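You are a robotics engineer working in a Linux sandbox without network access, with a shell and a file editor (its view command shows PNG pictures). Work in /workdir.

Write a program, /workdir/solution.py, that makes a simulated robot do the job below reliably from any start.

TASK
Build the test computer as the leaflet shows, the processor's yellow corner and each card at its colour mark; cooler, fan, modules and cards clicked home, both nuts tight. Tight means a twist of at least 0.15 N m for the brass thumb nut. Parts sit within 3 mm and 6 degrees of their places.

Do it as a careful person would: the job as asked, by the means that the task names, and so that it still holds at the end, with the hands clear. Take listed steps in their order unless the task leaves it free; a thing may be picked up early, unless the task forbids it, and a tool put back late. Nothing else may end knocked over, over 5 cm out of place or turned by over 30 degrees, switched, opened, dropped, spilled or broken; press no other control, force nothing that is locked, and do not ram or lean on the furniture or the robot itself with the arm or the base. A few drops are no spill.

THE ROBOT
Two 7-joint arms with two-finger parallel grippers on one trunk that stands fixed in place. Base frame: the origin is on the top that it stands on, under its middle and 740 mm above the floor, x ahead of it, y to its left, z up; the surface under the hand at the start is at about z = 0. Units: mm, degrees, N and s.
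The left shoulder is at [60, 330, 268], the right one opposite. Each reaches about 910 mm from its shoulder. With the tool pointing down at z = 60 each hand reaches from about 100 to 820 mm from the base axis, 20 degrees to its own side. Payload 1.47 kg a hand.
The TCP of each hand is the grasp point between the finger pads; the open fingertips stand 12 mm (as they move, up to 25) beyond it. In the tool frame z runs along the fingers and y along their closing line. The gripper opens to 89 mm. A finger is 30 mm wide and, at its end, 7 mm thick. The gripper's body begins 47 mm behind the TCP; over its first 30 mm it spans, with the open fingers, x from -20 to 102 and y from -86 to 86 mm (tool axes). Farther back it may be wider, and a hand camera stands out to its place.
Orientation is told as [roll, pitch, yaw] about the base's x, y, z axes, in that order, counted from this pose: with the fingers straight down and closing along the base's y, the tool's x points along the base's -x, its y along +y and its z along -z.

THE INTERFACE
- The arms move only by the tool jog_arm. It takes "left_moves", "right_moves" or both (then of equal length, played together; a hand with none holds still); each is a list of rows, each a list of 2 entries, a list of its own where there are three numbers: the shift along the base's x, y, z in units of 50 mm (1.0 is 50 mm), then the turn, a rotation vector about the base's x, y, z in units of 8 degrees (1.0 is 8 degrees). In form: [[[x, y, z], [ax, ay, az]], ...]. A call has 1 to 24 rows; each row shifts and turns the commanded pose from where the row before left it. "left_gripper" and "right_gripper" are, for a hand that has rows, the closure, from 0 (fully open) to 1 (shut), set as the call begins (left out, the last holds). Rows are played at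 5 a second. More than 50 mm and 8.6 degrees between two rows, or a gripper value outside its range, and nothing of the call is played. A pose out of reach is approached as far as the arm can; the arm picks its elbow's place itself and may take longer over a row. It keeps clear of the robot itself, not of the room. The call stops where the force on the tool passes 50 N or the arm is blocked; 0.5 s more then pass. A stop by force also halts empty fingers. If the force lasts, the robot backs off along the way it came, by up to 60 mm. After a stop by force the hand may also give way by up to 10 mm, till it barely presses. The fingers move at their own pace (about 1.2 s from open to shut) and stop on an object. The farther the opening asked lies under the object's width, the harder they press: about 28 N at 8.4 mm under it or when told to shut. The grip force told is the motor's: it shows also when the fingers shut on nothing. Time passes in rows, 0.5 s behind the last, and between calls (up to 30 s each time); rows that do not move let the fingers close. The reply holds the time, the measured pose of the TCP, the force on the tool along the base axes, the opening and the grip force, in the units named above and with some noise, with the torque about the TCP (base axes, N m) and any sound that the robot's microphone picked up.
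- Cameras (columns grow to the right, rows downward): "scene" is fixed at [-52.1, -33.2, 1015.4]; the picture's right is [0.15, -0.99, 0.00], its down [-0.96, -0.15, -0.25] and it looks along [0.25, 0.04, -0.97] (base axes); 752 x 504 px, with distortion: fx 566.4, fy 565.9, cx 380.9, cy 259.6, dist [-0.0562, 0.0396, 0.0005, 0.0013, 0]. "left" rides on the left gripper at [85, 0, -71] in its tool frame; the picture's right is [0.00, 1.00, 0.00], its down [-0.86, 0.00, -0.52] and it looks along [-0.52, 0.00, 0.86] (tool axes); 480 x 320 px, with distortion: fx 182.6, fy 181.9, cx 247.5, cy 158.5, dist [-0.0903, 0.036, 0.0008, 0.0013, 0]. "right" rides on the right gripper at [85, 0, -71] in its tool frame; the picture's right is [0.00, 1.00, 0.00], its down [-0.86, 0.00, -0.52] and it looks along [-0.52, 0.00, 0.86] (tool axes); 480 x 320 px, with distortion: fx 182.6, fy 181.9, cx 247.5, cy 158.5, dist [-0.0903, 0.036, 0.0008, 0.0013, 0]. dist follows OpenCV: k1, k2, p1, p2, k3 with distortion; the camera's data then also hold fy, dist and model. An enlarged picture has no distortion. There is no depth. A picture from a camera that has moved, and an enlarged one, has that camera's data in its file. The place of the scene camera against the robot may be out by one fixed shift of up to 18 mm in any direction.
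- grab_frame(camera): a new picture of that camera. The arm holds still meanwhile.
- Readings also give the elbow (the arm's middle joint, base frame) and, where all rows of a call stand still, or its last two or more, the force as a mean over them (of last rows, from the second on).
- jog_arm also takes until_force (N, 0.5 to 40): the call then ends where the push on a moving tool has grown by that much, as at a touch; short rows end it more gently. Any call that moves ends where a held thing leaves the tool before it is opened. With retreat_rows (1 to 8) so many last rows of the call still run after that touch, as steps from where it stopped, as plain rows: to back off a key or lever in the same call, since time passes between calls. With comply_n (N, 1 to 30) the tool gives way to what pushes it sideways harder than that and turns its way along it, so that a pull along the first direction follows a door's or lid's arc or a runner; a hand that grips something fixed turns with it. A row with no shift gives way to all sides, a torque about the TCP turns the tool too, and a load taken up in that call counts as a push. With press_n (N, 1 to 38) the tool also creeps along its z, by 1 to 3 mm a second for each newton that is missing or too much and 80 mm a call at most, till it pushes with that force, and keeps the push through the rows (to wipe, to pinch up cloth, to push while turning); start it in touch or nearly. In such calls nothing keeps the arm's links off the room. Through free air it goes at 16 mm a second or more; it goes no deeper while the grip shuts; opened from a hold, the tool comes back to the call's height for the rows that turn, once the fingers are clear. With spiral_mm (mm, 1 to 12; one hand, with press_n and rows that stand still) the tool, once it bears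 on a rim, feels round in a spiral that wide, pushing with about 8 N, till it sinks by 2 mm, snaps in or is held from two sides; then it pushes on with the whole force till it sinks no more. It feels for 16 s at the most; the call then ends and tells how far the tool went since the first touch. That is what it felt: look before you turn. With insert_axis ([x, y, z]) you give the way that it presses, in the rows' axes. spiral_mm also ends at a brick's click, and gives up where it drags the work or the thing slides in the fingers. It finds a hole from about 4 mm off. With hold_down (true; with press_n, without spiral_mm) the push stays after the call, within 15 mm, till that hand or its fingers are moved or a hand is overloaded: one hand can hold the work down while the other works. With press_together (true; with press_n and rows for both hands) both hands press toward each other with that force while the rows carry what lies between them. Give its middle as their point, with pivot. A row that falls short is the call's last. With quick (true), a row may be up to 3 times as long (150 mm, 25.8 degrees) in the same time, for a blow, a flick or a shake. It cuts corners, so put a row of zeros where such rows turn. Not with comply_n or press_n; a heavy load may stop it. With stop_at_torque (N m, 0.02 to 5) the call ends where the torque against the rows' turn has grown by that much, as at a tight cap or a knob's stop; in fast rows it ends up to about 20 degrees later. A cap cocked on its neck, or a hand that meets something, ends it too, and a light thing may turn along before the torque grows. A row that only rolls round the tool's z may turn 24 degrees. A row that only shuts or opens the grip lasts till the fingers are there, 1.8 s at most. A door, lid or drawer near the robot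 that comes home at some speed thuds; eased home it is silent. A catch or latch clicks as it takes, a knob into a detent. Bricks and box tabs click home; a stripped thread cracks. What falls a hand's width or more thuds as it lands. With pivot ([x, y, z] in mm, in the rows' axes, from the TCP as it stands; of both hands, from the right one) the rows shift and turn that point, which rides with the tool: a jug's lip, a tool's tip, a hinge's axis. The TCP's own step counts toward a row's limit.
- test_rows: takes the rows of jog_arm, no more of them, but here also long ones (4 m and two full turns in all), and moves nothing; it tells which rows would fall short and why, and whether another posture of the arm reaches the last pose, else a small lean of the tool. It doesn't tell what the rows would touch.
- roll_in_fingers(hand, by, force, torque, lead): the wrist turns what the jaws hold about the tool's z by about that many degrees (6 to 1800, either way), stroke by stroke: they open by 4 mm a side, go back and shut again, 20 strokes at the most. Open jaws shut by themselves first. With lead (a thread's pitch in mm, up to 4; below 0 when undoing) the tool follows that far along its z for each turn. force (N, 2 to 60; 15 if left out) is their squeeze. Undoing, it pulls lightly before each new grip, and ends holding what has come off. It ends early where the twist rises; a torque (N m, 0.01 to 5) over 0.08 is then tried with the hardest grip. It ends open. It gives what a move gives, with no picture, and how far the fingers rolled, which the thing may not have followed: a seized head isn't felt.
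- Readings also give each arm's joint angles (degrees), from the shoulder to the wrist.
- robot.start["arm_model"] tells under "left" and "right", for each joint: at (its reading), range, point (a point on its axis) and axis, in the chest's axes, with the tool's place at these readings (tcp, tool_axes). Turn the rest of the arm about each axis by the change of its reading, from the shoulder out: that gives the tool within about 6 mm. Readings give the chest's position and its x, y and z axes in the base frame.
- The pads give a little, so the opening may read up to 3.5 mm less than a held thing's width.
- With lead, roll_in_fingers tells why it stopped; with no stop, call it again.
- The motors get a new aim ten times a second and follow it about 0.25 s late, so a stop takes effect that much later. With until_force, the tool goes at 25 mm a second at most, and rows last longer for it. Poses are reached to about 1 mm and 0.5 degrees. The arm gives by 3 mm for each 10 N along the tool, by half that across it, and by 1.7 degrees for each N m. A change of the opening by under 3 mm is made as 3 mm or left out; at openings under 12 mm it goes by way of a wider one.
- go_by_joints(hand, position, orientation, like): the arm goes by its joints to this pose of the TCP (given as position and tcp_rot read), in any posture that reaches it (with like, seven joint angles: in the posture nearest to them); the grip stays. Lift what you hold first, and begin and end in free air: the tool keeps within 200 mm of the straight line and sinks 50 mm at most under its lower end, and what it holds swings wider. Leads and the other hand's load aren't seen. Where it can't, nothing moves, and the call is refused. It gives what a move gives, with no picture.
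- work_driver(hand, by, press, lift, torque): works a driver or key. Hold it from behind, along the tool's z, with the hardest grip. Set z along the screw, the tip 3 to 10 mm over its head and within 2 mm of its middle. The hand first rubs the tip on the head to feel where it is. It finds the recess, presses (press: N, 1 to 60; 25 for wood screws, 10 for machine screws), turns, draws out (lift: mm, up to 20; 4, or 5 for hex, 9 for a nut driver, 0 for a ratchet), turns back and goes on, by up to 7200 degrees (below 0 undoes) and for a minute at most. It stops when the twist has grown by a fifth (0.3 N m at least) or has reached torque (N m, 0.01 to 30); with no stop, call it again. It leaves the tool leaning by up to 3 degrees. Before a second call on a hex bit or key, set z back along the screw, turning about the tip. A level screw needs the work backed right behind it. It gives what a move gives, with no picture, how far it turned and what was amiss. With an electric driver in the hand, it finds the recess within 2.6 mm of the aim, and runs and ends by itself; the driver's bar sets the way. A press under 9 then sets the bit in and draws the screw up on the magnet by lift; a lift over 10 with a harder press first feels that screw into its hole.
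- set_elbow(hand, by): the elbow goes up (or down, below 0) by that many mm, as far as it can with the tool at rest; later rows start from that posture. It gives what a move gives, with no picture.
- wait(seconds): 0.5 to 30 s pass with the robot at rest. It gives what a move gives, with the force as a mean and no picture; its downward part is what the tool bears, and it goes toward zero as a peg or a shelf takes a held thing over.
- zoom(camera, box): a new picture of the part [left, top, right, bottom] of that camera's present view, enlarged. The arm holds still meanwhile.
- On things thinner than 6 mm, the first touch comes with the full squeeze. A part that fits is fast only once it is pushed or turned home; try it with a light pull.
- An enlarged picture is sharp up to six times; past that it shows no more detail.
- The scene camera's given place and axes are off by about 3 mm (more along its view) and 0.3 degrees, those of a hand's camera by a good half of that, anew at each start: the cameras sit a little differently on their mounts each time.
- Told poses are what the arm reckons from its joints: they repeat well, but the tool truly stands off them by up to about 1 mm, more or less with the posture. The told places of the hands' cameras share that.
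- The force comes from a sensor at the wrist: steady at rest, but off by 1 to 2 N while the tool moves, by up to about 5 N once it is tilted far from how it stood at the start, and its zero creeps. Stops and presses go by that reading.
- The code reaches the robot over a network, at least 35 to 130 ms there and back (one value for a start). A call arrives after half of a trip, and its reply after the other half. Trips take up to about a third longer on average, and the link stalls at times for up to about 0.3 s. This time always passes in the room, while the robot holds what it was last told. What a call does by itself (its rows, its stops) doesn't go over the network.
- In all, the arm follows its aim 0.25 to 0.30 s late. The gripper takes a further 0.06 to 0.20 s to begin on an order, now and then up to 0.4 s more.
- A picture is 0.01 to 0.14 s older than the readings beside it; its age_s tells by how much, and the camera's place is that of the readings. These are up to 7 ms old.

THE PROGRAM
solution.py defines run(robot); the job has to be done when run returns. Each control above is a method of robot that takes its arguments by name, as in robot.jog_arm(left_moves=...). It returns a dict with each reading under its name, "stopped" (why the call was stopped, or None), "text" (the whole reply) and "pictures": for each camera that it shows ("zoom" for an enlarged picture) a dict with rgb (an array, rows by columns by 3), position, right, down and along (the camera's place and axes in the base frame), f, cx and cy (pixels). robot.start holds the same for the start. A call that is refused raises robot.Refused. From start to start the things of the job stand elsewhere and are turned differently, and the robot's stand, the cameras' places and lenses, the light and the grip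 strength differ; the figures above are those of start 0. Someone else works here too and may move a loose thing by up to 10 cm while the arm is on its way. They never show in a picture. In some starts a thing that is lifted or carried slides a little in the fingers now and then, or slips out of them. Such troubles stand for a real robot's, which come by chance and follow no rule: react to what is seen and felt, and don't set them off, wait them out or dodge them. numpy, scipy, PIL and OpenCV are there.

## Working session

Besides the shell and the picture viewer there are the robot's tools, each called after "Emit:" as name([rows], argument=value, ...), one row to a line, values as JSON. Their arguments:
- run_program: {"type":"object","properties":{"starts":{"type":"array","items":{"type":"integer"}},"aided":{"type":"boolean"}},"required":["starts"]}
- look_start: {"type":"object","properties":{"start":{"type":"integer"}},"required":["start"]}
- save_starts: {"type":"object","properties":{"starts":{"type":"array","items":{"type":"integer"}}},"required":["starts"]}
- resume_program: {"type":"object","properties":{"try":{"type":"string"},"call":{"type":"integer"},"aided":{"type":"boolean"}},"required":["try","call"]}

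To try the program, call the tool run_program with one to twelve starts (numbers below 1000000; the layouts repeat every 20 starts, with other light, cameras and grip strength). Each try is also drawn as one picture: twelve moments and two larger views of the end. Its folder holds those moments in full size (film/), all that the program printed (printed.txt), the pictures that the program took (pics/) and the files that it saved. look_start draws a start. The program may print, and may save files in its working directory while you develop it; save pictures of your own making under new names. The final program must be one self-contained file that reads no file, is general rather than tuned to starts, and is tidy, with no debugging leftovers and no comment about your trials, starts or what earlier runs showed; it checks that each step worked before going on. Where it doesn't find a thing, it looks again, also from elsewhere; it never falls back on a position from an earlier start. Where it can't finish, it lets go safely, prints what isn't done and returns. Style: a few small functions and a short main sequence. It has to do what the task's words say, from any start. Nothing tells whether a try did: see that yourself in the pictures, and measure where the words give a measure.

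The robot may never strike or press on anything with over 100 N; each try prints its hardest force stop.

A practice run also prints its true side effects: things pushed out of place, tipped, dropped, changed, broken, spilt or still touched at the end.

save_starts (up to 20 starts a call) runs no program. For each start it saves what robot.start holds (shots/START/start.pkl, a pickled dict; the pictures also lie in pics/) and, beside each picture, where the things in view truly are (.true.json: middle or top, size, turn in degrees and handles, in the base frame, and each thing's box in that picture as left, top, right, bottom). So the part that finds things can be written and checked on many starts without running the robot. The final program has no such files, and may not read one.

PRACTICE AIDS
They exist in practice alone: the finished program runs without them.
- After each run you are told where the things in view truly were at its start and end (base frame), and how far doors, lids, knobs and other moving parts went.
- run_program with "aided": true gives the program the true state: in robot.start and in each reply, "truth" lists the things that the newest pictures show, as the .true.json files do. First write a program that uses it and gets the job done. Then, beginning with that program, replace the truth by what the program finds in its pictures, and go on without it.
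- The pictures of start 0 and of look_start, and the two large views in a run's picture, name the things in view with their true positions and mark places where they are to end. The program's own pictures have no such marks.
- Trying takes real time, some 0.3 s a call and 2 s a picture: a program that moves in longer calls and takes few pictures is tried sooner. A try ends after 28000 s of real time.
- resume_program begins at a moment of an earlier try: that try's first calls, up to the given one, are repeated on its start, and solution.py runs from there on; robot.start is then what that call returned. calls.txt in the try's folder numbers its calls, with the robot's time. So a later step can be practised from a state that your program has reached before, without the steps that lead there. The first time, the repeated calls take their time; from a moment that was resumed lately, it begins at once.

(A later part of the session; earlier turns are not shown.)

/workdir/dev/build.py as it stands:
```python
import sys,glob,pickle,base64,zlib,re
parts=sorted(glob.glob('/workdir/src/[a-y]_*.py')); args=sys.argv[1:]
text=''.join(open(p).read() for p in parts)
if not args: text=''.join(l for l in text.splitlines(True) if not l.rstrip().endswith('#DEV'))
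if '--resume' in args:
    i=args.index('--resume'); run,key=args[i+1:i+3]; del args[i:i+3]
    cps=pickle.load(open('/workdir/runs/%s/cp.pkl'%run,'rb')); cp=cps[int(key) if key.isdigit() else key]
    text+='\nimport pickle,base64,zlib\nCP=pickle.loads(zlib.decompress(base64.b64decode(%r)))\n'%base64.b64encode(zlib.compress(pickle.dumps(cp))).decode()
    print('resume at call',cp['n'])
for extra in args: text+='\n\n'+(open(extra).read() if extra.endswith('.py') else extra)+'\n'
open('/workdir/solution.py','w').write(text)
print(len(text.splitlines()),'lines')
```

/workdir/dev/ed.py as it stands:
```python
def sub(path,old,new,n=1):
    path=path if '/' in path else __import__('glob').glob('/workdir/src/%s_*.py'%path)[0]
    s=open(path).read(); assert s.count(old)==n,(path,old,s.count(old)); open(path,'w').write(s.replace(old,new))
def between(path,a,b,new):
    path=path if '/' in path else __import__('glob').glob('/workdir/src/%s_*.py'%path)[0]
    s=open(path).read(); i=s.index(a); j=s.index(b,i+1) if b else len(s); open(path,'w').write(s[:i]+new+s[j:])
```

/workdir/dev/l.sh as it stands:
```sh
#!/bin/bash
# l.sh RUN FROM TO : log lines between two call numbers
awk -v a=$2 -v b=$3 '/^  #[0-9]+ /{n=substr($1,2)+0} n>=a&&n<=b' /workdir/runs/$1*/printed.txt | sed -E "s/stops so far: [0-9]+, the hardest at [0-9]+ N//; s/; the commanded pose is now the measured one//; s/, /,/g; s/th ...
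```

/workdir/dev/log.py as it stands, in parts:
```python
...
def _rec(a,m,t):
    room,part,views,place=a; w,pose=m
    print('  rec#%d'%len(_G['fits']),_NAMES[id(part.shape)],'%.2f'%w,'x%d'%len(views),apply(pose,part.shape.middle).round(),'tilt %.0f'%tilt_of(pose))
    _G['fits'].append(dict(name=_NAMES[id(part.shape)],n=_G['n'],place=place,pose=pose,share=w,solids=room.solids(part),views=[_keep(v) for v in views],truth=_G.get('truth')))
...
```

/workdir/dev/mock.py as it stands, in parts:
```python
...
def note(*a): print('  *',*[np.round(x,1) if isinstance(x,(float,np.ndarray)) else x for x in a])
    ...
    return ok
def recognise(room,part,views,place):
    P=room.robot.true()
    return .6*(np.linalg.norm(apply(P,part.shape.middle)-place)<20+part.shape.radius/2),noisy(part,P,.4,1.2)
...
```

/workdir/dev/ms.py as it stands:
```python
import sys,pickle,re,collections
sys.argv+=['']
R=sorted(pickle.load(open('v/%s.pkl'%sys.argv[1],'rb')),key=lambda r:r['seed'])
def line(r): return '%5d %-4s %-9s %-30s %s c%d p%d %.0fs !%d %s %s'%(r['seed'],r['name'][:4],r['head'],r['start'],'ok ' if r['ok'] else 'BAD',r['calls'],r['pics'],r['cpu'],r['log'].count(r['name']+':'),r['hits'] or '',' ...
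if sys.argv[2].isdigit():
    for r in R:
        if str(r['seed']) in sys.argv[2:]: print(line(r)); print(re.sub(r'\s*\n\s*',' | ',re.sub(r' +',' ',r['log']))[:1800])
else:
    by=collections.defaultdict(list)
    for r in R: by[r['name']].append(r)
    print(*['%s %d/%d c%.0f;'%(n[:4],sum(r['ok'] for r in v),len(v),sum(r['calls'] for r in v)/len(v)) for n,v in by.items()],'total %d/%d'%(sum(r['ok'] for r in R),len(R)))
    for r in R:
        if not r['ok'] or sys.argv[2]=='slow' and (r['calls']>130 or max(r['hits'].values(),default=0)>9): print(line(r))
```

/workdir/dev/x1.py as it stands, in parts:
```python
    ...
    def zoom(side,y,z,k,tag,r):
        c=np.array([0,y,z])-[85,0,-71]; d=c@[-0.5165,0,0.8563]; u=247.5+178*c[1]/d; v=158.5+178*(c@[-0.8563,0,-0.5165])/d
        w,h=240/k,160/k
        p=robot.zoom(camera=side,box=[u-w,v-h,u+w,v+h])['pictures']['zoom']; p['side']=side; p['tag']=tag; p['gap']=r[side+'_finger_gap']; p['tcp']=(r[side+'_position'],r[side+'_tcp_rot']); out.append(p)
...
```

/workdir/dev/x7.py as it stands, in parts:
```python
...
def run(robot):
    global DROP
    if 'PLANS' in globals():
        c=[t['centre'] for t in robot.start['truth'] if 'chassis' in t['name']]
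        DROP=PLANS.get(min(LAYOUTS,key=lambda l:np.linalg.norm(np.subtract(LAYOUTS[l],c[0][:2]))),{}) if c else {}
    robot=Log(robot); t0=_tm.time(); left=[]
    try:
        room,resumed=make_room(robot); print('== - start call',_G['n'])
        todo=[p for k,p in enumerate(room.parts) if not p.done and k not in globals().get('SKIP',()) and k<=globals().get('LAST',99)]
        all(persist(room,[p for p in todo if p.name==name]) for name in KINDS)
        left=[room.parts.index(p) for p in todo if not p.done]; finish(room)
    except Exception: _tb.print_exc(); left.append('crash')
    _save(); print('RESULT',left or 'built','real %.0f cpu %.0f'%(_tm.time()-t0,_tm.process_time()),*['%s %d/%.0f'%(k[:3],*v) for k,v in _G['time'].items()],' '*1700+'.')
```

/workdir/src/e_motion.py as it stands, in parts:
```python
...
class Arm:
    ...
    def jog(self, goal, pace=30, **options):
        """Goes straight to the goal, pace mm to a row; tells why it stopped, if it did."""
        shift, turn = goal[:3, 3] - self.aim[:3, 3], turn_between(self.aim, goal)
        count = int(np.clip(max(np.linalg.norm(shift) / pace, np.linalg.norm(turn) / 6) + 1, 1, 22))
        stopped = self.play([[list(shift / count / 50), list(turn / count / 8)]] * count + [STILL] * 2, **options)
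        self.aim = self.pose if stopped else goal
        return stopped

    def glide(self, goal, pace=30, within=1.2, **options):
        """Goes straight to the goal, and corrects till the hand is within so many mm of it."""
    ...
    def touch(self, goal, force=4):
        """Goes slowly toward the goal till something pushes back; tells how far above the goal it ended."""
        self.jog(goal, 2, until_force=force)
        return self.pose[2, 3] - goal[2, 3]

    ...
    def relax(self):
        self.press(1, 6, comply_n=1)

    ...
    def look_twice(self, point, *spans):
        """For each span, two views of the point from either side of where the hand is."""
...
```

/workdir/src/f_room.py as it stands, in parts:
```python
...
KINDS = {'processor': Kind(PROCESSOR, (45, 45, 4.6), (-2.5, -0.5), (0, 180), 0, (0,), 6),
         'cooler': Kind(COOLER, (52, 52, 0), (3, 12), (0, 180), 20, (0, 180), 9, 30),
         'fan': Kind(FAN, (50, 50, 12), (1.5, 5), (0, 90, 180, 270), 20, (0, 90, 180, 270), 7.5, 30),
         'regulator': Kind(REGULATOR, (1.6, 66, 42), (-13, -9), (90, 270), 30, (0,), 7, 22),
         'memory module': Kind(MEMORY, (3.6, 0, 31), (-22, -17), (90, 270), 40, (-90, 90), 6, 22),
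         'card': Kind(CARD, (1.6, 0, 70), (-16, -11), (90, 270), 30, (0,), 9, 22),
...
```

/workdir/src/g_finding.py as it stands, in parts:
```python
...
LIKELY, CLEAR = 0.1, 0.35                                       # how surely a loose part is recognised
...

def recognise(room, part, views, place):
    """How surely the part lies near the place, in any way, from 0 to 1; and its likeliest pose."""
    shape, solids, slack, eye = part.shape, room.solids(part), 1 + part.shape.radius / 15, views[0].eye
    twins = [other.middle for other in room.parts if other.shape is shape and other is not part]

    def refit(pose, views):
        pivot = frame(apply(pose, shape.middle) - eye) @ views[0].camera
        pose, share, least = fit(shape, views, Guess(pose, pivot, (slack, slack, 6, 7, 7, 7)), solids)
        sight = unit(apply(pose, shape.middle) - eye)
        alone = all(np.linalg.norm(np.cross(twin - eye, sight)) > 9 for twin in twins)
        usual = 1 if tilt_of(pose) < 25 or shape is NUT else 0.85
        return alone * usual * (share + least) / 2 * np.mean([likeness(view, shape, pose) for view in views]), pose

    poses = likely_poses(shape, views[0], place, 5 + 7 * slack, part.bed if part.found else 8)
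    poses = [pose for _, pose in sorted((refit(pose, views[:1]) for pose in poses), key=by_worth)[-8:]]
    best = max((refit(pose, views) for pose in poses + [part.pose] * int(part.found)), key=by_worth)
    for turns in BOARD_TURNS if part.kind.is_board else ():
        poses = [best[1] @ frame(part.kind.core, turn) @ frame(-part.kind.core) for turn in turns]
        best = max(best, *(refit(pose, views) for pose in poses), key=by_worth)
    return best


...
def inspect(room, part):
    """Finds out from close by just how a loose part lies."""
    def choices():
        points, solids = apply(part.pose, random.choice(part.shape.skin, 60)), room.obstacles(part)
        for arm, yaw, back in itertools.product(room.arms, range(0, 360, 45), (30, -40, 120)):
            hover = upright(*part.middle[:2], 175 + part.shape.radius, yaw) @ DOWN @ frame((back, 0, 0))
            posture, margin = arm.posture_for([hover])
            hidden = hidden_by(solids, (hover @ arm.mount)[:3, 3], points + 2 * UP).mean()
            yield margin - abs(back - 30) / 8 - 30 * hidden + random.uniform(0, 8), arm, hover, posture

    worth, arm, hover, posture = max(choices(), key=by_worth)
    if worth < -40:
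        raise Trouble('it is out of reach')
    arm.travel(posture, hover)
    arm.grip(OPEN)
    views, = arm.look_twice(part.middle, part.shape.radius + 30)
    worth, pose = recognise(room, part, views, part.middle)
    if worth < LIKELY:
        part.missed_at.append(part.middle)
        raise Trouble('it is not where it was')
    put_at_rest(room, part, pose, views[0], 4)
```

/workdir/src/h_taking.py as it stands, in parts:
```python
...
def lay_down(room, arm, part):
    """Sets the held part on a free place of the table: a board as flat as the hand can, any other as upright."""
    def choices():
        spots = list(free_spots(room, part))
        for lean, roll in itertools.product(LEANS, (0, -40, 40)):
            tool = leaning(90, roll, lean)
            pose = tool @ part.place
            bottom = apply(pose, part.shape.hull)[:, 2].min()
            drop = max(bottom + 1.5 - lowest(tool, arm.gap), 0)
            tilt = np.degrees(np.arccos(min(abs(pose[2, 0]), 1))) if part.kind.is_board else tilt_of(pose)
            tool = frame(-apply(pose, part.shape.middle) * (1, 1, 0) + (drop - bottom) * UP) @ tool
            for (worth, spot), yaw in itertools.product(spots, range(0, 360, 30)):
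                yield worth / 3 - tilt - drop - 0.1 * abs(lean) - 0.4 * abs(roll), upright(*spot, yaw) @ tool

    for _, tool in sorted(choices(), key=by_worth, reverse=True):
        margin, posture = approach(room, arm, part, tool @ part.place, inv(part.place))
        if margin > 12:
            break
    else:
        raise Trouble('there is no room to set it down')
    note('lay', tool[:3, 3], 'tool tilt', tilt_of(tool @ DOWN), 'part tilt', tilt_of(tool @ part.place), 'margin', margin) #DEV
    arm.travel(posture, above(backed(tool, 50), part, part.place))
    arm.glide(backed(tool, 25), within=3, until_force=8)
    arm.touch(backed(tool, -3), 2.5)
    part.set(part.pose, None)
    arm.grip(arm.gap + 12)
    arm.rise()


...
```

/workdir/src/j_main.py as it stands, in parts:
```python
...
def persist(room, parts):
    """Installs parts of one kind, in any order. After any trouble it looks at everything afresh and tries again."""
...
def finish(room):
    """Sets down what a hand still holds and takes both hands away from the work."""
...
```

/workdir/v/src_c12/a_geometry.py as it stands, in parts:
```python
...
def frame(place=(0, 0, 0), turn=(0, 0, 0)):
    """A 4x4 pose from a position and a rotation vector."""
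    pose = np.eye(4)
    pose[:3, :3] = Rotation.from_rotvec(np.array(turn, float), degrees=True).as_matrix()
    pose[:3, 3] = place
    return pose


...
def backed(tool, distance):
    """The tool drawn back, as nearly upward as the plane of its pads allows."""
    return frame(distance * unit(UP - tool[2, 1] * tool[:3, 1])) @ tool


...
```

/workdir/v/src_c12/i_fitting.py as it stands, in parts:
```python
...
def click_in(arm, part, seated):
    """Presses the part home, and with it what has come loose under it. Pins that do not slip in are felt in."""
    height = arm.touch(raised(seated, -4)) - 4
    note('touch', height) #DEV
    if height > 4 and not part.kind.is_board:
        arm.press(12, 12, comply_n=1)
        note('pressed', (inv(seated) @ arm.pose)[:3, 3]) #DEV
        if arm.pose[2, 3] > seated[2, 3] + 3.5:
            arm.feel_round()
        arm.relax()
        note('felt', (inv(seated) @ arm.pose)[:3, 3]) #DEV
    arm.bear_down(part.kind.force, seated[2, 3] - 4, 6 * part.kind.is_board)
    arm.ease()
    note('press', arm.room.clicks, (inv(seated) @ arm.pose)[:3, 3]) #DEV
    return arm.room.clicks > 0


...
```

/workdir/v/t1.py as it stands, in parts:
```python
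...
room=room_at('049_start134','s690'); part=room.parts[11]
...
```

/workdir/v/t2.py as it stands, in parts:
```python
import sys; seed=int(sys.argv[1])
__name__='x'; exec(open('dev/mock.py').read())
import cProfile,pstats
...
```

```bash
cd /workdir && export PYTHONPATH=$PYTHONPATH:dev && bash dev/l.sh 050_start140 104 142 150 | grep -v "go_\|fit#"; python3 dev/sum.py 050_start145 '11 ' 4000 | cut -c1-1500 | tail -3;  python3 dev/sum.py 050_start150 '11 ' 4000 | tail -2; cat dev/g3.py
```

```text
 #105 217s jog l {'force': 6} p[175.3,26.9,63.9] r[0.0,-0.2,-0.3] F[0.0,-0.1,-0.7] g52.1/28 
 #106 219s jog l {'force': 4} p[174.9,27.9,58.7] r[0.0,-0.2,-0.3] F[-0.4,0.0,-0.4] g52.1/27 stopped in row 5 (left hand): TOUCH
 * touch 5.45
 #107 222s jog l {'n': 1} p[173.7,28.3,55.3] r[-0.5,-1.7,0.0] F[0.3,-0.8,10.2] g52.1/27 
 * pressed [ 1.44 1.32 -2.06]
 #108 224s jog l {'n': 1} p[173.8,28.5,55.6] r[-0.5,-1.6,-0.1] F[2.1,-3.8,-1.5] g52.1/27 
 * felt [ 1.34 1.52 -2.36]
 #109 226s jog l p[173.9,28.6,55.3] r[-0.5,-1.6,-0.1] F[0.9,-1.7,6.9] g52.1/28 
 #110 229s jog l p[173.8,28.5,55.2] r[-0.6,-1.8,0.0] F[-0.1,0.9,15.6] g52.1/27 
 #111 232s jog l p[173.7,28.7,55.0] r[-0.9,-2.1,-0.1] F[0.8,-1.5,21.3] g52.1/27 
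 #112 234s jog l p[173.7,28.6,53.2] r[-1.1,-2.2,-0.1] F[1.7,-2.3,25.1] g52.1/28 
 #113 237s jog l p[173.3,28.6,49.5] r[-1.2,-2.0,-0.2] F[2.6,-4.1,24.9] g52.1/28 
 #114 239s jog l p[173.0,28.5,48.0] r[-1.4,-2.1,-0.1] F[2.7,-2.3,29.2] g52.1/27 
 #115 242s jog l p[173.2,28.3,48.2] r[-1.0,-1.7,-0.2] F[-0.4,3.4,9.5] g52.1/27 
 * press 0 [2. 1.32 5.04]
 #116 243s jog l p[173.3,28.6,65.7] r[-1.0,-1.9,-0.2] F[-0.1,-0.4,-0.7] g52.1/26 
 #117 245s jog l p[173.1,29.2,175.8] r[-1.0,-1.9,-0.1] F[0.2,0.3,-0.4] g52.1/27 
 * seat 30.13 0.0
 #120 252s jog l p[178.4,51.5,176.9] r[0.1,-0.4,179.4] F[0.0,-0.2,-0.8] g52.1/27 
 #122 253s jog l p[178.2,2.1,176.9] r[0.2,-0.5,179.4] F[0.3,-0.2,-0.4] g52.1/27 
 #125 256s jog l p[181.8,29.0,170.4] r[-0.2,1.1,179.8] F[0.1,-0.3,-0.5] g52.1/27 
 #126 261s jog l {'force': 8} p[182.1,29.0,66.0] r[-0.2,1.0,179.8] F[0.0,-0.2,-0.5] g52.1/27 
 #128 263s jog l {'force': 6} p[181.6,28.7,57.6] r[-0.2,1.1,179.8] F[0.4,-0.1,-0.4] g52.1/27 
 #129 265s jog l {'force': 4} p[181.1,28.1,53.7] r[-0.2,1.0,179.8] F[-1.5,-0.3,-0.2] g52.1/27 stopped in row 4 (left hand): TOUCH
 * touch 7.33
 #130 268s jog l {'n': 1} p[179.9,27.8,48.0] r[-0.1,1.2,179.8] F[-0.4,-1.1,10.9] g52.1/27 
 * pressed [-1.67 0.72 -1.66]
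 #131 270s jog l {'n': 1} p[179.7,28.1,48.6] r[0.4,1.9,179.8] F[0.0,-0.2,0.8] g52.1/26 
 * felt [-1.86 0.42 -2.26]
 #132 272s jog l p[179.6,27.8,48.2] r[0.3,1.7,179.7] F[-0.1,0.6,9.1] g52.1/26 
 #133 275s jog l p[179.4,27.9,47.8] r[0.3,1.9,179.8] F[2.3,0.7,13.5] g52.1/27 
 #134 278s jog l p[179.4,27.8,47.6] r[0.2,2.1,179.8] F[-1.9,3.1,28.6] g52.1/27 
 #135 280s jog l p[179.3,27.9,47.3] r[0.3,2.5,179.9] F[-0.7,3.1,33.8] g52.1/27 
 #136 282s jog l p[179.3,27.9,47.5] r[0.3,2.5,179.9] F[3.4,-1.0,2.5] g52.1/27 
 * press 0 [-2.28 0.62 -1.17]
 #137 284s jog l p[177.7,28.1,65.9] r[0.3,2.5,179.9] F[-0.2,-0.2,-0.5] g52.1/27 
 #138 286s jog l p[178.6,27.8,170.3] r[0.3,2.5,179.9] F[0.2,-0.1,-0.8] g52.1/27 
 * lay [ 399.92 -399.78 43.4 ] tool tilt 30.0 part tilt 29.01 margin 24.17
 #142 300s jog l {'force': 8} p[399.7,-399.6,68.5] r[0.0,29.9,90.0] F[0.1,-0.2,0.1] g52.1/26 
   !! nut: it is not where it was
      Cs76 Cr91 Cr78 {rec#150 NUT 0.06 x1 [461 53 8] tilt 175} {rec#151 NUT 0.00 x1 [521 167 22] tilt 117} {rec#152 NUT 0.00 x1 [507 25 22] tilt 132} {rec#153 NUT 0.01 x1 [496 161 21] tilt 83} {rec#154 NUT 0.01 x1 [503 304 24] tilt 110} {rec#155 NUT 0.06 x1 [495 160 20] tilt 60} {rec#156 NUT 0.00 x1 [386 -179 13] tilt 99} {rec#157 NUT 0.00 x1 [195 -307 19] tilt 73} {rec#158 NUT 0.00 x1 [488 318 21] tilt 60} {rec#159 NUT 0.00 x1 [470 -579 21] tilt 100} surveyed s775 ['nut'] {rec#160 NUT 0.74 x1 [457 61 18] tilt 90} {rec#161 NUT 0.83 x2 [457 61 12] tilt 90} pick left tilt 89.5 tool tilt 14.9 mid [-12.5 -0 17.4] Nt69 Nt76 [g23.0] lay [140 -39.1 31.2] tool tilt 30.0 part tilt 45.8 margin 21.0 {rec#164 NUT 0.81 x2 [141 -27 7] tilt 2} pick right tilt 0.0 tool tilt 0.0 mid [-0 0 18.6] Nt97 Nt91 [g23.8] seat 35.0 0.0 Cs80 Nt74 Nt76 Nt77 Sd74 Cs65 Nt80 touch 5.1 sank to [-1.3 0.4 -4.4] pull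 [3.3 1.3 -5] T.. [g22.6] T-14 Cs83 Nt86 check [0.7 -0.0 -0.2] 0.7 0.0
RESULT built real 1898 cpu 398 zoo 215/108 go_ 163/199 jog 554/828 wai 8/3
      Cs93 Cr98 Cr96 {rec#154 NUT 0.77 x1 [158 -148 18] tilt 90} surveyed s811 [] {rec#155 NUT 0.85 x2 [155 -146 12] tilt 89} push left [25 43.3 0] tool tilt 4.7 z 0.5 [g0.0] pushed [24.7 41.2 0] {rec#156 NUT 0.81 x2 [173 -107 13] tilt 90} pick right tilt 90.4 tool tilt 63.4 mid [-11.8 0 13.1] Nt50 Nt47(#158 0,0,-0,-0,-0,0) [g22.8] lay [156.8 -140 31.0] tool tilt 25.0 part tilt 2.0 margin 24.7 {rec#159 NUT 0.83 x2 [141 -139 9] tilt 4} pick left tilt 0.0 tool tilt 0.0 mid [-0 0 18.6] Nt96 Nt92 [g23.2] seat 35.0 -30.0 Cs81 Nt82 Sd67 Cs83 Nt76 touch 5.4 sank to [-0.6 0.9 -5.2] pull [1.3 -2.7 -3.7] T.. [g22.8] T-10 [g23.6] T-12 Cs83 Nt78 check [0.3 -0.2 0.3] 0.6 -29.8
RESULT built real 1821 cpu 319 zoo 219/94 go_ 176/212 jog 597/825 wai 8/3
from dv import *
ims=[]
for spec in sys.argv[1:]:
    run,names=spec.split(':'); F=fits(run+'*')
    for name in names.split(','):
      for k,f in enumerate(F):
        if name=='rec' and 'place' in f or f['name']==name or name==str(k):
            for d in f['views']:
                v=viewof(d); im=draw(v,[(shape_of(f['name']),f['pose'])],2,f['solids'])
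                cv2.putText(im,'%s %d %s %.2f t%.0f'%(run[-3:],k,f['name'],f['share'],tilt_of(f['pose'])),(3,20),0,.7,(255,255,0),2); ims.append(im)
if len(ims)>4: ims=[cv2.resize(im,None,fx=2/3,fy=2/3,interpolation=cv2.INTER_AREA) for im in ims]
montage(ims[:12],2 if len(ims)<=4 else 3,'v/a.png')
```

```bash
cd /workdir && export PYTHONPATH=$PYTHONPATH:dev && python3 dev/g3.py 050_start145:144,150,160 050_start150:148 050_start140:57,58,59,60,65
```

```text
(no output)
```

View /workdir/v/a.png

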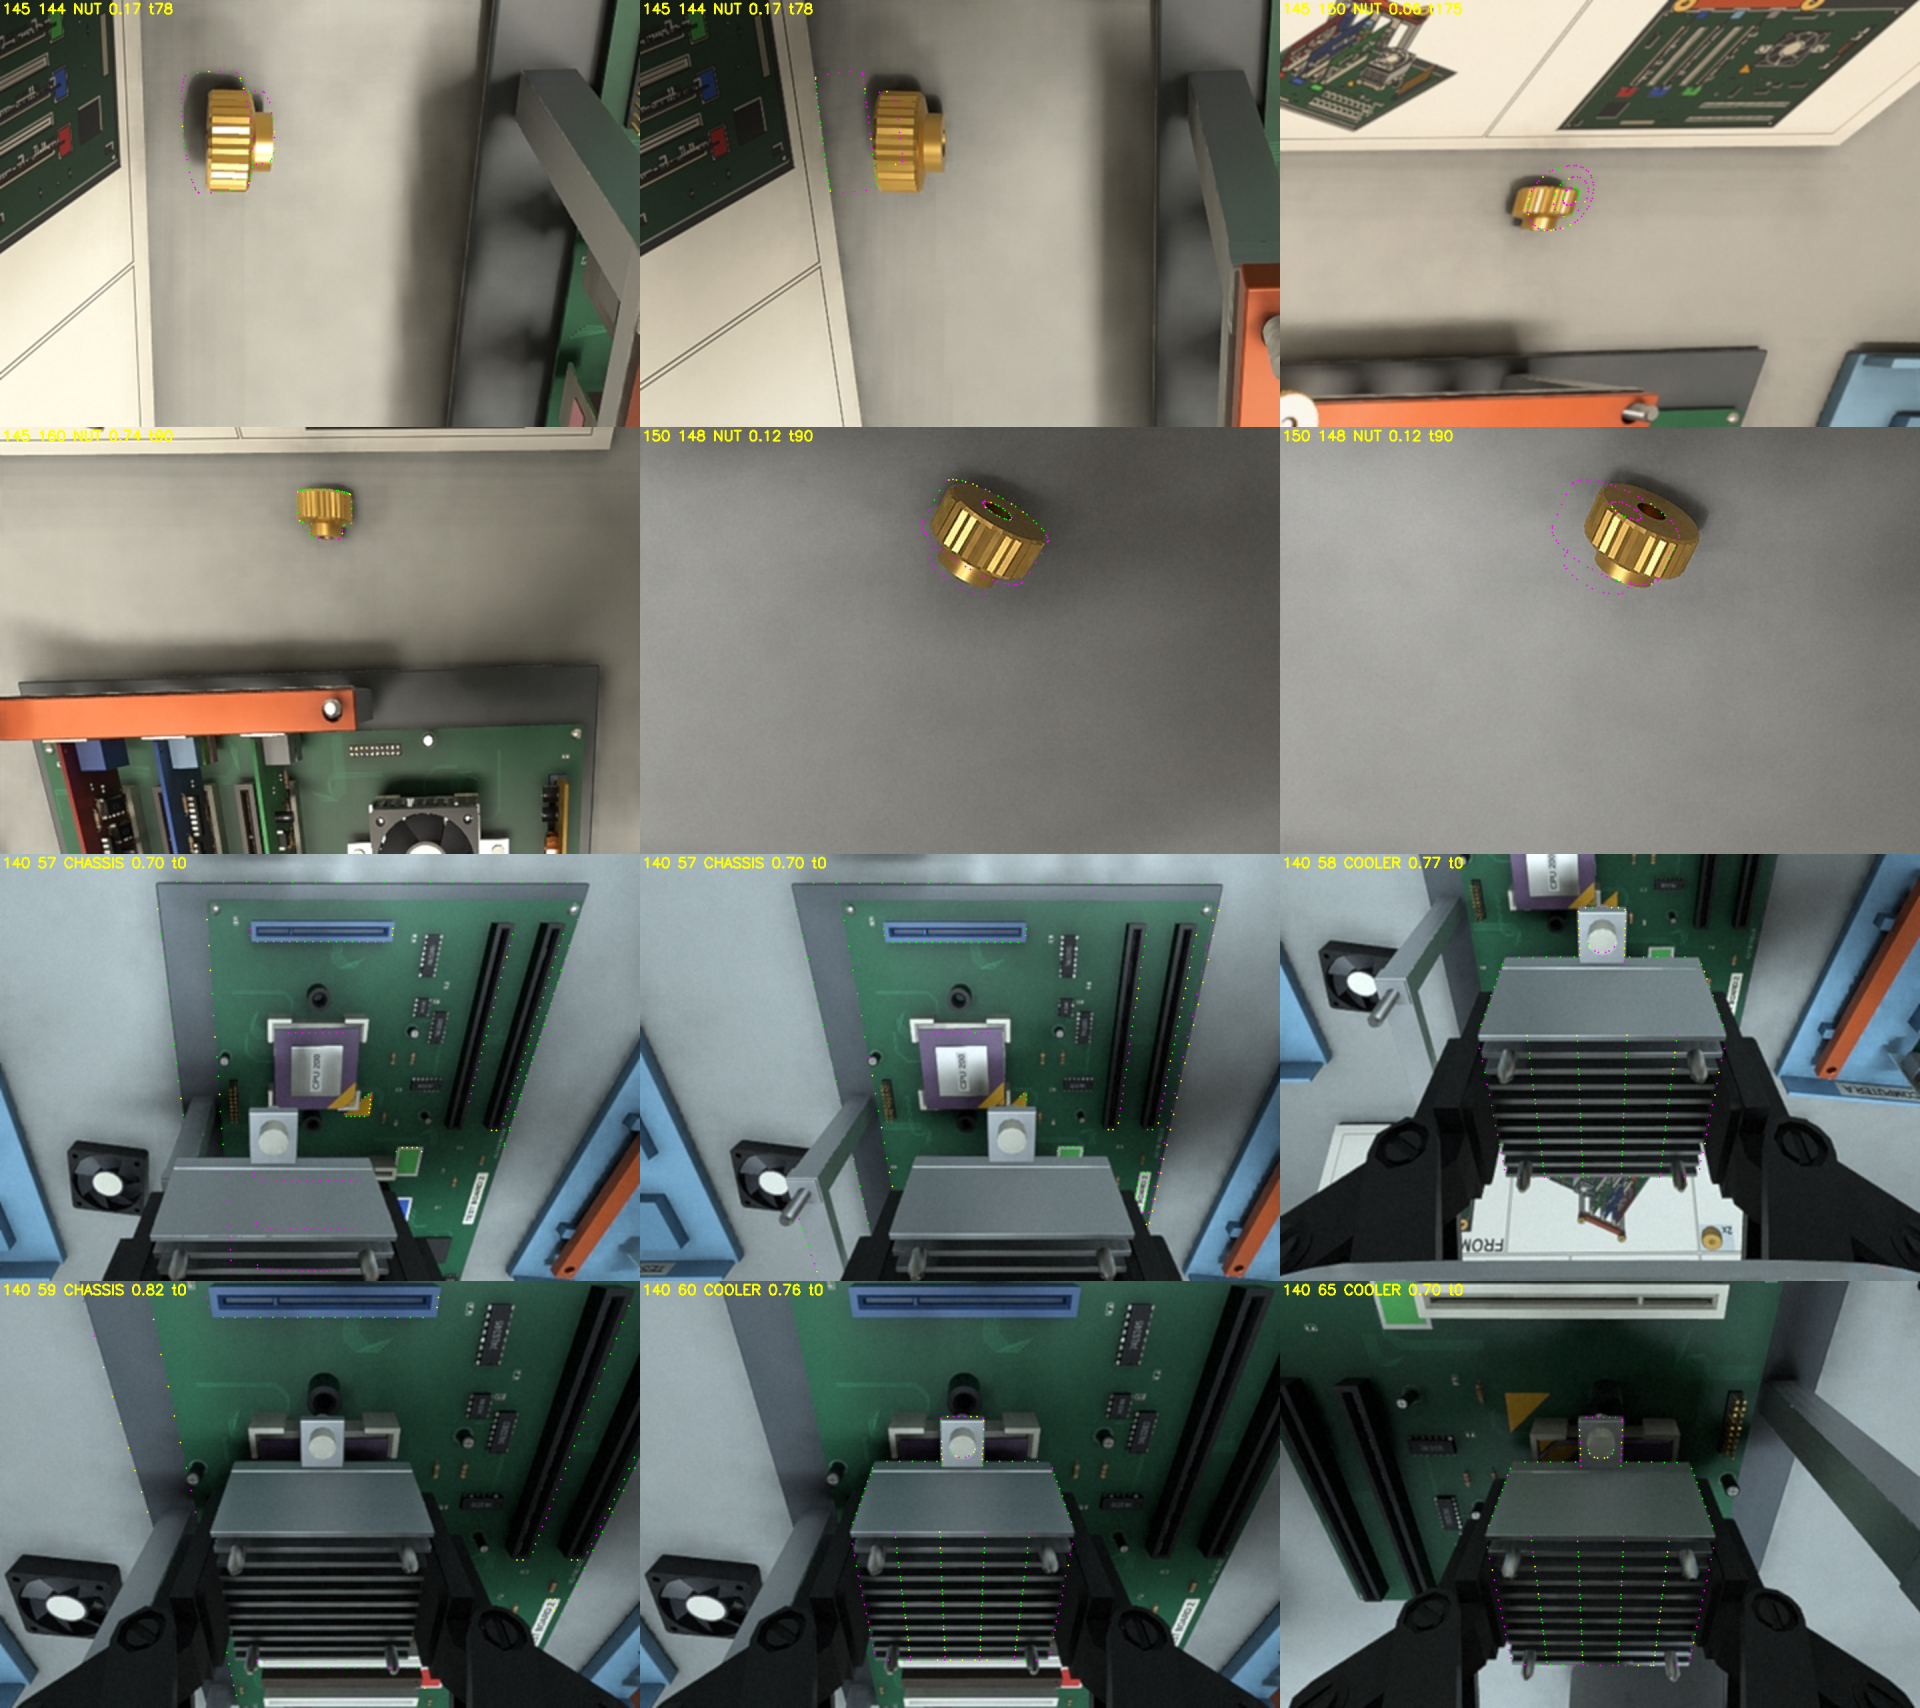

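```bash
cd /workdir && for r in runs/050*; do echo $r; grep -B2 -A9 '\* pressed' $r/printed.txt | grep -E "^  #|press [01]" | awk '/press [01]/{print "   ->",$3; next} {match($0,/ r\[[^]]*\]/); r=substr($0,RSTART+2,RLENGTH-2); match($0,/ F\[[^]]*\]/); f=substr($0,RSTART+2,RLENGTH-2); split(f,a,","); split(r,b,","); printf "%s,%s/%d%s ",b[1],b[2],a[3],($0~/snap/?"S":"")}' | tr -d '[' | cut -c1-260; done
```

```text
runs/050_start140
-0.5, -1.7/10 -0.5, -1.6/-1 -0.5, -1.6/6 -0.6, -1.8/15 -0.9, -2.1/21 -1.1, -2.2/25 -1.2, -2.0/24 -1.4, -2.1/29 -1.0, -1.7/9 -0.1, 1.2/10 0.4, 1.9/0 0.3, 1.7/9 0.3, 1.9/13 0.2, 2.1/28 0.3, 2.5/33 0.3, 2.5/2    -> 0
0.3, 2.5/0 0.1, 0.0/11 0.1, 1.3/2 0.1, 1.3/0 0.0, 1.3/4 0.0, 1.4/10 -0.1, 1.7/15 -0.2, 1.6/20S -0.1, 1.4/1    -> 1
runs/050_start141
-0.2, 0.5/13S -0.2, 0.5/0 -0.2, 0.5/0    -> 1
-0.2, 0.5/0 -0.3, 0.4/0 -0.2, 0.5/0 -2.2, 0.1/0 
runs/050_start142
0.1, 21.9/13 -0.3, 21.8/0 -0.1, 21.9/8 -0.3, 22.1/14 -0.3, 22.2/18S -0.3, 22.2/2    -> 1
-0.3, 22.2/0 -0.3, 22.2/0 0.1, -0.7/11 0.8, -1.3/1 0.7, -1.3/0 0.5, -1.1/5 0.3, -1.0/10 0.1, -0.9/14 0.0, -0.7/17S 0.0, -0.7/1    -> 1
runs/050_start144
0.4, 0.6/11 0.6, 0.5/1 0.4, 0.6/6 0.3, 0.7/12 0.1, 0.9/17 0.1, 0.7/23S 0.1, 0.6/3    -> 1
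0.1, 0.6/0 
runs/050_start145
0.4, -10.3/13 0.4, -10.3/1 0.3, -10.3/0 0.3, -10.2/6 0.0, -10.1/10 -0.1, -10.1/16 0.0, -10.1/20S 0.1, -10.2/3    -> 1
runs/050_start150
0.2, 0.0/9 0.2, 0.0/0 0.1, 0.0/6 0.0, 0.0/12 -0.2, 0.1/17 -0.1, 0.1/21S 0.0, 0.1/3    -> 1
0.0, 0.1/0 
runs/050_start151
0.2, 0.9/11 0.0, 0.6/3 0.3, 0.8/8 0.3, 0.9/13 0.3, 0.9/17S 0.3, 0.9/5    -> 1
0.3, 0.9/0 0.3, 0.9/0 
runs/050_start159
-0.6, 0.8/13 -0.1, 1.0/1 -0.2, 1.0/2 -0.4, 1.0/8 -0.5, 1.1/14 -0.6, 1.1/17S -0.5, 0.9/4    -> 1
-0.5, 1.0/0 
```

```bash
cd /workdir && export PYTHONPATH=$PYTHONPATH:dev && python3 - <<'E'
from ed import *
sub('i',"""        arm.relax()
        note('felt'""","""        arm.relax()
        arm.jog(frame((arm.pose - seated)[:3, 3]) @ seated)
        note('felt'""")
sub('g','''def recognise(room, part, views, place):''','''def recognise(room, part, views, place, reach=1):''')
sub('g',"place, 5 + 7 * slack, part.bed","place, reach * (5 + 7 * slack), part.bed")
sub('g','''    worth, pose = recognise(room, part, views, part.middle)
    if worth < LIKELY:''','''    worth, pose = recognise(room, part, views, part.middle)
    if worth < CLEAR:    # it may have rolled or toppled
        worth, pose = max((worth, pose), recognise(room, part, views, part.middle, 2.3), key=by_worth)
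    if worth < LIKELY:''')
sub('g',"arm.look_twice(part.middle, part.shape.radius + 30)","arm.look_twice(part.middle, part.shape.radius + 40)")
sub('dev/log.py',"room,part,views,place=a;","room,part,views,place=a[:4];")
sub('dev/mock.py',"def recognise(room,part,views,place):","def recognise(room,part,views,place,reach=1):")
E
ls v | grep -i leaf; ls runs/00[1-4]*/pics | head -20
```

```text
runs/002_start3/pics:
000_left.json
000_left.png
000_right.json
000_right.png
000_scene.json
000_scene.png
002_scene.json
002_scene.png
003_zoom.json
003_zoom.png
004_zoom.json
004_zoom.png
005_zoom.json
005_zoom.png
006_zoom.json
006_zoom.png
007_zoom.json
007_zoom.png
008_zoom.json
```

```bash
cd /workdir && ls -t v/*.png | tail -30; python3 - <<'E'
import cv2,glob,numpy as np
fs=sorted(glob.glob('/workdir/runs/002_start3/pics/*zoom.png'))[:16]
ims=[cv2.putText(cv2.resize(cv2.imread(f),(300,200)),f[-12:-9],(3,20),0,.7,(0,0,255),2) for f in fs]
while len(ims)%4: ims.append(ims[0]*0)
cv2.imwrite('/workdir/v/a.png',np.vstack([np.hstack(ims[k:k+4]) for k in range(0,len(ims),4)]))
E
```

```text
v/a.png
v/b.png
v/m4.png
v/m3.png
v/m2.png
v/m1.png
v/m0.png
```

View /workdir/v/a.png

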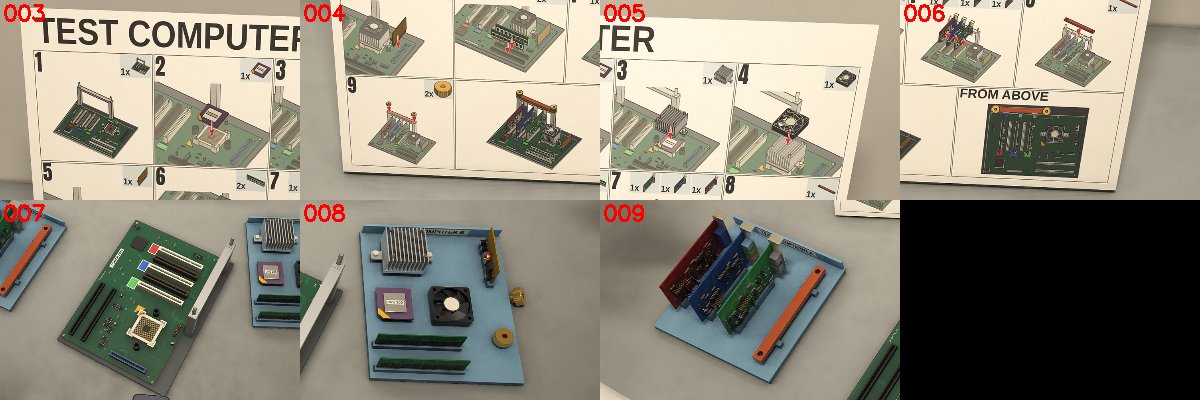

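```bash
cd /workdir && for r in runs/04[5-9]* runs/050*; do awk -v r=${r:5:3}_${r##*start} '/^== /{part=$3} /^  #[0-9]+ /{ if ($0 ~ /left the tool|thud/) {match($0,/ p\[[^]]*\]/); p=substr($0,RSTART+2,RLENGTH-2); match($0,/row [0-9]+/); print r,part,$1,$3,prev,"->",p,substr($0,RSTART,RLENGTH),($0~/thud/?"thud":"")}; match($0,/ p\[[^]]*\]/); prev=substr($0,RSTART+2,RLENGTH-2)}' $r/printed.txt; done | tr -d ' ' | sed 's/#/ #/; s/\[/ [/g' | head -50
```

```text
045_57card #110go_ [345.3,349.7,500.5]-> [312.0,366.0,365.7]thud
046_70nut #753jog [145.6,-140.9,51.2]-> [145.2,-140.8,173.2]row7thud
046_72regulator #176jog [323.8,-252.8,65.2]-> [324.0,-251.0,85.8]row6
046_73nut #653jog [171.2,-267.4,36.7]-> [171.8,-268.2,57.0]row5
048_61clamp #414jog [249.0,286.1,68.1]-> [248.8,285.5,172.8]row6
048_62card #997jog [370.4,379.2,193.1]-> [370.3,379.2,193.0]thud
048_63cooler #95jog [407.8,-206.6,126.0]-> [408.3,-206.3,125.6]thud
048_63fan #183jog [250.9,-31.7,186.7]-> [250.9,-31.7,186.7]thud
048_65processor #42jog [319.0,0.2,171.8]-> [318.7,0.2,171.8]thud
048_68nut #457jog [321.1,-364.5,33.8]-> [320.6,-364.7,53.5]row6
048_68nut #497go_ [279.5,-253.9,180.1]-> [234.5,-169.1,177.1]thud
048_68nut #670jog [359.9,-22.5,173.0]-> [360.0,-22.3,56.1]row5
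048_68nut #903jog [361.2,0.9,46.2]-> [361.0,0.5,167.5]row6
049_134clamp #454jog [341.1,290.2,44.6]-> [340.7,290.0,65.3]row6
049_134nut #676jog [318.2,-316.0,51.3]-> [317.9,-316.0,143.0]row4
050_144card #382jog [359.1,279.7,93.1]-> [359.3,279.5,113.2]row6
050_145nut #447jog [255.4,-275.3,55.7]-> [255.8,-275.2,168.8]row5
050_145nut #687jog [361.9,-372.7,27.0]-> [362.3,-372.7,47.7]row6
050_150nut #443jog [252.2,-366.9,30.9]-> [252.2,-365.9,49.6]row6
```

```bash
cd /workdir && python3 dev/ms.py m13 slow | cut -c1-160; python3 dev/ms.py m13 6002 6004 6000 2006
```

```text
proc 9/9 c24; cool 9/9 c39; fan 9/9 c27; regu 9/9 c48; memo 8/8 c68; card 6/8 c219; clam 8/8 c18; nut 16/16 c40; total 74/76
 1005 cool L8 way    chip(-86,69,33) t157           ok  c204 p136 127s !5 {'chassis': 4, 'leaflet': 3} 
 2006 fan  L3 way    chip(-100,-38,16) t23          ok  c97 p70 196s !2 {'chassis': 11, 'chip holder': 9, 'memory module': 34} 
 3008 regu L15 seat  chassis(103,28,29) t68         ok  c73 p42 12s !5 {'chassis': 40} 
 4001 memo L19 lift  chip(-33,-71,18) t107          ok  c146 p62 62s !2 {'chip holder': 8} 
 4003 memo L2 lift   chip(-34,-64,18) t90           ok  c32 p22 6s !0 {'chip holder': 19, 'memory module': 5} 
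 4004 memo L15 lift  chip(-32,-80,17) t90           ok  c127 p60 102s !1 {'chip holder': 9, 'memory module': 12} 
 6000 card L15 seat  chassis(-86,18,31) t90         ok  c200 p139 45s !14 {'chassis': 3} 
 6002 card L11 lift  card(-56,4,52) t21             BAD c574 p269 239s !8 {'card': 56, 'card holder': 36} table(140,100,8) t90 TimeoutError: late
 6003 card L6 lift   card(-65,1,24) t92             ok  c151 p67 57s !1 {'card holder': 3, 'card': 2} 
 6004 card L18 lift  card(-47,-1,47) t39            BAD c667 p372 238s !13 {'card holder': 6, 'card': 62} card(-43,9,40) t32 TimeoutError: late
 2006 fan  L3 way    chip(-100,-38,16) t23          ok  c97 p70 196s !2 {'chassis': 11, 'chip holder': 9, 'memory module': 34} 
 * pick left tilt 25.1 tool tilt 37.5 mid [-0.5 0.1 21. ] | fan: the left hand met something | * pick right tilt 22.9 tool tilt 20.2 mid [-18.1 0.8 11.4] | fan: the fingers met something | * push right [-10.6 10.6 0. ] tool tilt 2.9 z 20.2 | * pushed [-9.2 9.2 -0. ] | * pick right tilt 14.4 tool tilt 23.0 mid [16.4 -0.5 15. ] | * lay [446.6 120.5 36. ] tool tilt 30.0 part tilt 14.9 margin 35.0 | * pick left tilt 0.0 tool tilt 0.0 mid [-0. 0. 18.3] | 
 6000 card L15 seat  chassis(-86,18,31) t90         ok  c200 p139 45s !14 {'chassis': 3} 
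 * pick left tilt 88.2 tool tilt 0.0 mid [-44.2 -3.5 25. ] | * edge [-0.1 0. 8. ] [0. 0. 0.] | * pick right tilt 45.0 tool tilt 52.3 mid [16.5 6.7 40.8] | card: it is not where it was | * lay [136.5 -64.1 28.7] tool tilt 0.0 part tilt 88.2 margin 30.2 | card: the left hand met something | * pick right tilt 45.0 tool tilt 52.3 mid [ 3.5 6.7 48.3] | card: it is not where it was | * lay [136.5 -64.1 28.7] tool tilt 0.0 part tilt 88.2 margin 30.2 | card: the left hand met something | * pick right tilt 45.0 tool tilt 52.3 mid [16.5 6.7 40.8] | card: it is not where it was | * lay [136.5 -64.1 28.7] tool tilt 0.0 part tilt 88.2 margin 30.2 | card: the left hand met something | * pick right tilt 45.0 tool tilt 52.3 mid [ 3.5 6.7 48.3] | card: it is not where it was | * lay [136.5 -64.1 28.7] tool tilt 0.0 part tilt 88.2 margin 30.2 | card: the left hand met something | * pick right tilt 45.0 tool tilt 52.3 mid [16.5 6.7 40.8] | card: it is not where it was | * lay [136.5 -64.1 28.7] tool tilt 0.0 part tilt 88.2 margin 30.2 | card: the left hand met something | * pick right tilt 45.0 tool tilt 52.3 mid [ 3.5 6.7 48.3] | card: it is not where it was | * lay [136.5 -64.1 28.7] tool tilt 0.0 part tilt 88.2 margin 30.2 | card: the left hand met something | * pick right tilt 45.1 tool tilt 52.3 mid [16.5 6.7 40.8] | card: it is not where it was | * lay [136.5 -64.1 28.7] tool tilt 0.0 part tilt 88.2 margin 30.2 | card: the left hand met something | * pick right tilt 178.1 tool tilt 37.3 mid [-73.8 6.7 20.5] | * lay [207.9 9.9 66.9] tool tilt 40.0 part tilt 126.7 margin 35.0 | * pick right tilt 91.4 tool tilt 0.0 mid [-44.5 -3.1 22.7] | * edge [-0.1 -0.2 4.5] [ 0.1 -0. 0.2] | * pick left tilt 45.0 tool tilt 45.0 mid [-6.1 -6.7 40.3] | 
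 6002 card L11 lift  card(-56,4,52) t21             BAD c574 p269 239s !8 {'card': 56, 'card holder': 36} table(140,100,8) t90 TimeoutError: late
 * pick left tilt 20.7 tool tilt 20.7 mid [-6.1 -6.7 40.3] | card: the left hand met something | * pick left tilt 21.1 tool tilt 21.1 mid [ 6.2 6.7 40.3] | card: the left hand met something | * push left [-50. 0. 0.] tool tilt 7.4 z 45.5 | * pushed [-5. -0. 0.5] | * pick left tilt 22.5 tool tilt 24.1 mid [-5.7 6.7 55.5] | card: the left hand met something | * pick left tilt 25.7 tool tilt 9.4 mid [ 2.5 2.6 50.9] | card: the left hand met something | * push right [48.3 12.9 0. ] tool tilt 7.9 z 43.1 | * pushed [3. 0.6 0.5] | * push right [38.6 10.4 0. ] tool tilt 3.1 z 25.6 | * pushed [12.9 3.3 0.3] | * push left [-24.1 -6.5 0. ] tool tilt 14.0 z 14.7 | * pushed [-22.2 -6. -0. ] | * push right [48.3 12.9 0. ] tool tilt 5.6 z 30.4 | * pushed [2.5 0.5 0.3] | * push left [-8.7 -5. 0. ] tool tilt 5.3 z 38.4 | * pushed [-6.9 -4. -0. ] | * pick left tilt 37.8 tool tilt 37.1 mid [-75.3 -1.8 11.1] | * edge [ 0.1 -0.3 -1.2] [-0.1 0.5 0.1] | card: the left hand met something | * push left [ 2.6 -9.7 0. ] tool tilt 4.5 z 16.7 | * pushed [ 2.1 -7.7 -0. ] | * push left [-48.3 -12.9 0. ] tool tilt 9.1 z 6.5 | * pushed [0.7 0.2 0.2] | * push left [48.3 12.9 0. ] tool tilt 13.5 z 30.3 | * pushed [8.6 2.1 0.4] | * push left [-8.7 -5. 0. ] tool tilt 1.4 z 52.0 | * pushed [-6.9 -4. -0. ] | * push left [48.3 12.9 0. ] tool tilt 15.2 z 41.1 | * pushed [9.3 2.5 0.2] | * push right [38.6 10.4 0. ] tool tilt 8.4 z 26.0 | * pushed [1.9 0.3 0.3] | * push left [14.5 -3.9 0. ] tool tilt 4.3 z 34.9 | * pushed [ 9.6 -2.4 0.2] | * push left [-9.7 -2.6 0. ] tool tilt 9.7 z 26.4 | * pushed [-7.7 -2.1 -0. ] | * push left [-14.5 -3.9 0. ] tool tilt 5.9 z 50.0 | *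 pushed [-12.6 -3.4 -0. ] | card: it cannot be got into a good grip | * pick left tilt 36.7 tool tilt 33.2 mid [-72.2 -3.2 9.1] | * edge [ 0.1 -0
 6004 card L18 lift  card(-47,-1,47) t39            BAD c667 p372 238s !13 {'card holder': 6, 'card': 62} card(-43,9,40) t32 TimeoutError: late
 * pick left tilt 41.2 tool tilt 50.1 mid [53.6 0. 52.5] | * edge [-1.6 0.4 2.9] [0. 0. 0.] | card: it slipped out | * pick left tilt 18.1 tool tilt 37.2 mid [-34.5 -3.2 36.8] | card: the left hand met something | * pick left tilt 20.9 tool tilt 15.8 mid [44. 3.8 43. ] | card: the left hand met something | * push left [-48.3 12.9 0. ] tool tilt 3.0 z 46.1 | * pushed [-2.2 0.6 0. ] | * pick left tilt 17.6 tool tilt 26.1 mid [-41.4 -2.4 42.1] | card: the left hand met something | * pick left tilt 18.6 tool tilt 38.6 mid [-37.1 -3.8 36.8] | card: the left hand met something | * push left [ 17.3 -10. 0. ] tool tilt 5.9 z 14.6 | * pushed [15.6 -9. -0. ] | * pick left tilt 20.3 tool tilt 33.7 mid [-79.5 -6.7 28.3] | card: the fingers missed it | * push left [ 48.3 -12.9 0. ] tool tilt 26.0 z 52.2 | * pushed [18.1 -4.5 0. ] | * push left [ 17.3 -10. 0. ] tool tilt 1.3 z 27.0 | * pushed [15.6 -9. -0. ] | * pick left tilt 28.8 tool tilt 18.5 mid [41. -2.9 46.7] | card: the fingers missed it | * pick left tilt 30.9 tool tilt 25.2 mid [-8.1 -3.1 54.7] | card: the fingers missed it | * push left [ 43.5 -11.6 0. ] tool tilt 15.6 z 22.1 | * pushed [27.3 -7.2 0.1] | * push left [19.3 -5.2 0. ] tool tilt 4.3 z 39.5 | * pushed [ 9. -2.3 0.1] | * pick left tilt 32.5 tool tilt 20.2 mid [-3.9 -5.8 57.2] | card: the fingers missed it | * push left [ 38.6 -10.4 0. ] tool tilt 9.5 z 19.5 | * pushed [15.3 -4. 0.2] | * push left [ 38.6 -10.4 0. ] tool tilt 10.9 z 33.3 | * pushed [12. -3.1 0.2] | * push right [15.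 0. 0.] tool tilt 3.7 z 20.1 | * pushed [13. -0. -0.] | * push left [ 38.6 -10.4 0. ] tool tilt 7.0 z 36.4 | * pushed [ 4.4 -1.1 0.1] | * pick left tilt 30.5 tool tilt 27.5 mid [-1. -0.9 61.1] | card: the fingers missed it | * pick left tilt 30.0 tool tilt 20.4 mid [-29.4 -1.2 51.4] | c
```

```bash
cd /workdir && export PYTHONPATH=$PYTHONPATH:dev && python3 - <<'E'
from ed import *
sub('h','''    arm.glide(backed(tool, 25), within=3, until_force=8)
    arm.touch(backed(tool, -3), 2.5)
''','''    if not arm.jog(backed(tool, 25), until_force=6):
        arm.touch(backed(tool, -3), 2.5)
''')
sub('dev/x7.py',"        all(persist(room,[p for p in todo if p.name==name]) for name in KINDS)\n","""        if 'PLANS' in globals():
            todo=[p for k,p in enumerate(room.parts) if k in DROP]
            for name in KINDS:
                if not persist(room,[p for p in todo if p.name==name]):
                    finish(room)
                    if name=='cooler': break
        else: all(persist(room,[p for p in todo if p.name==name]) for name in KINDS)
""")
E
python3 dev/build.py dev/log.py dev/x7.py PATIENCE=7 "PLANS={0:{0:'l20',1:'l20',2:'l70'},1:{0:'l110',1:'l110',2:'t0.5'},2:{3:'l20',4:'l20',5:'l70'},3:{6:'l20',7:'l70',8:'l20'},4:{3:'l70',4:'l110',5:'l20'},5:{6:'l110',7:'l20',8:'x',9:'l110'},6:{0:'t0.7',1:'l60',2:'l110'},7:{6:'l40',7:'l40',8:'l100'},8:{3:'t0.5',4:'t0.6',5:'l40'},9:{0:'l70',1:'t0.5',2:'l20'},10:{6:'t0.5',7:'x',8:'l60',9:'t0.6'},11:{3:'l110',4:'l70',5:'l110'}}" && python3 -c "import solution"; pkill -f mock.py
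```

```text
2056 lines
```

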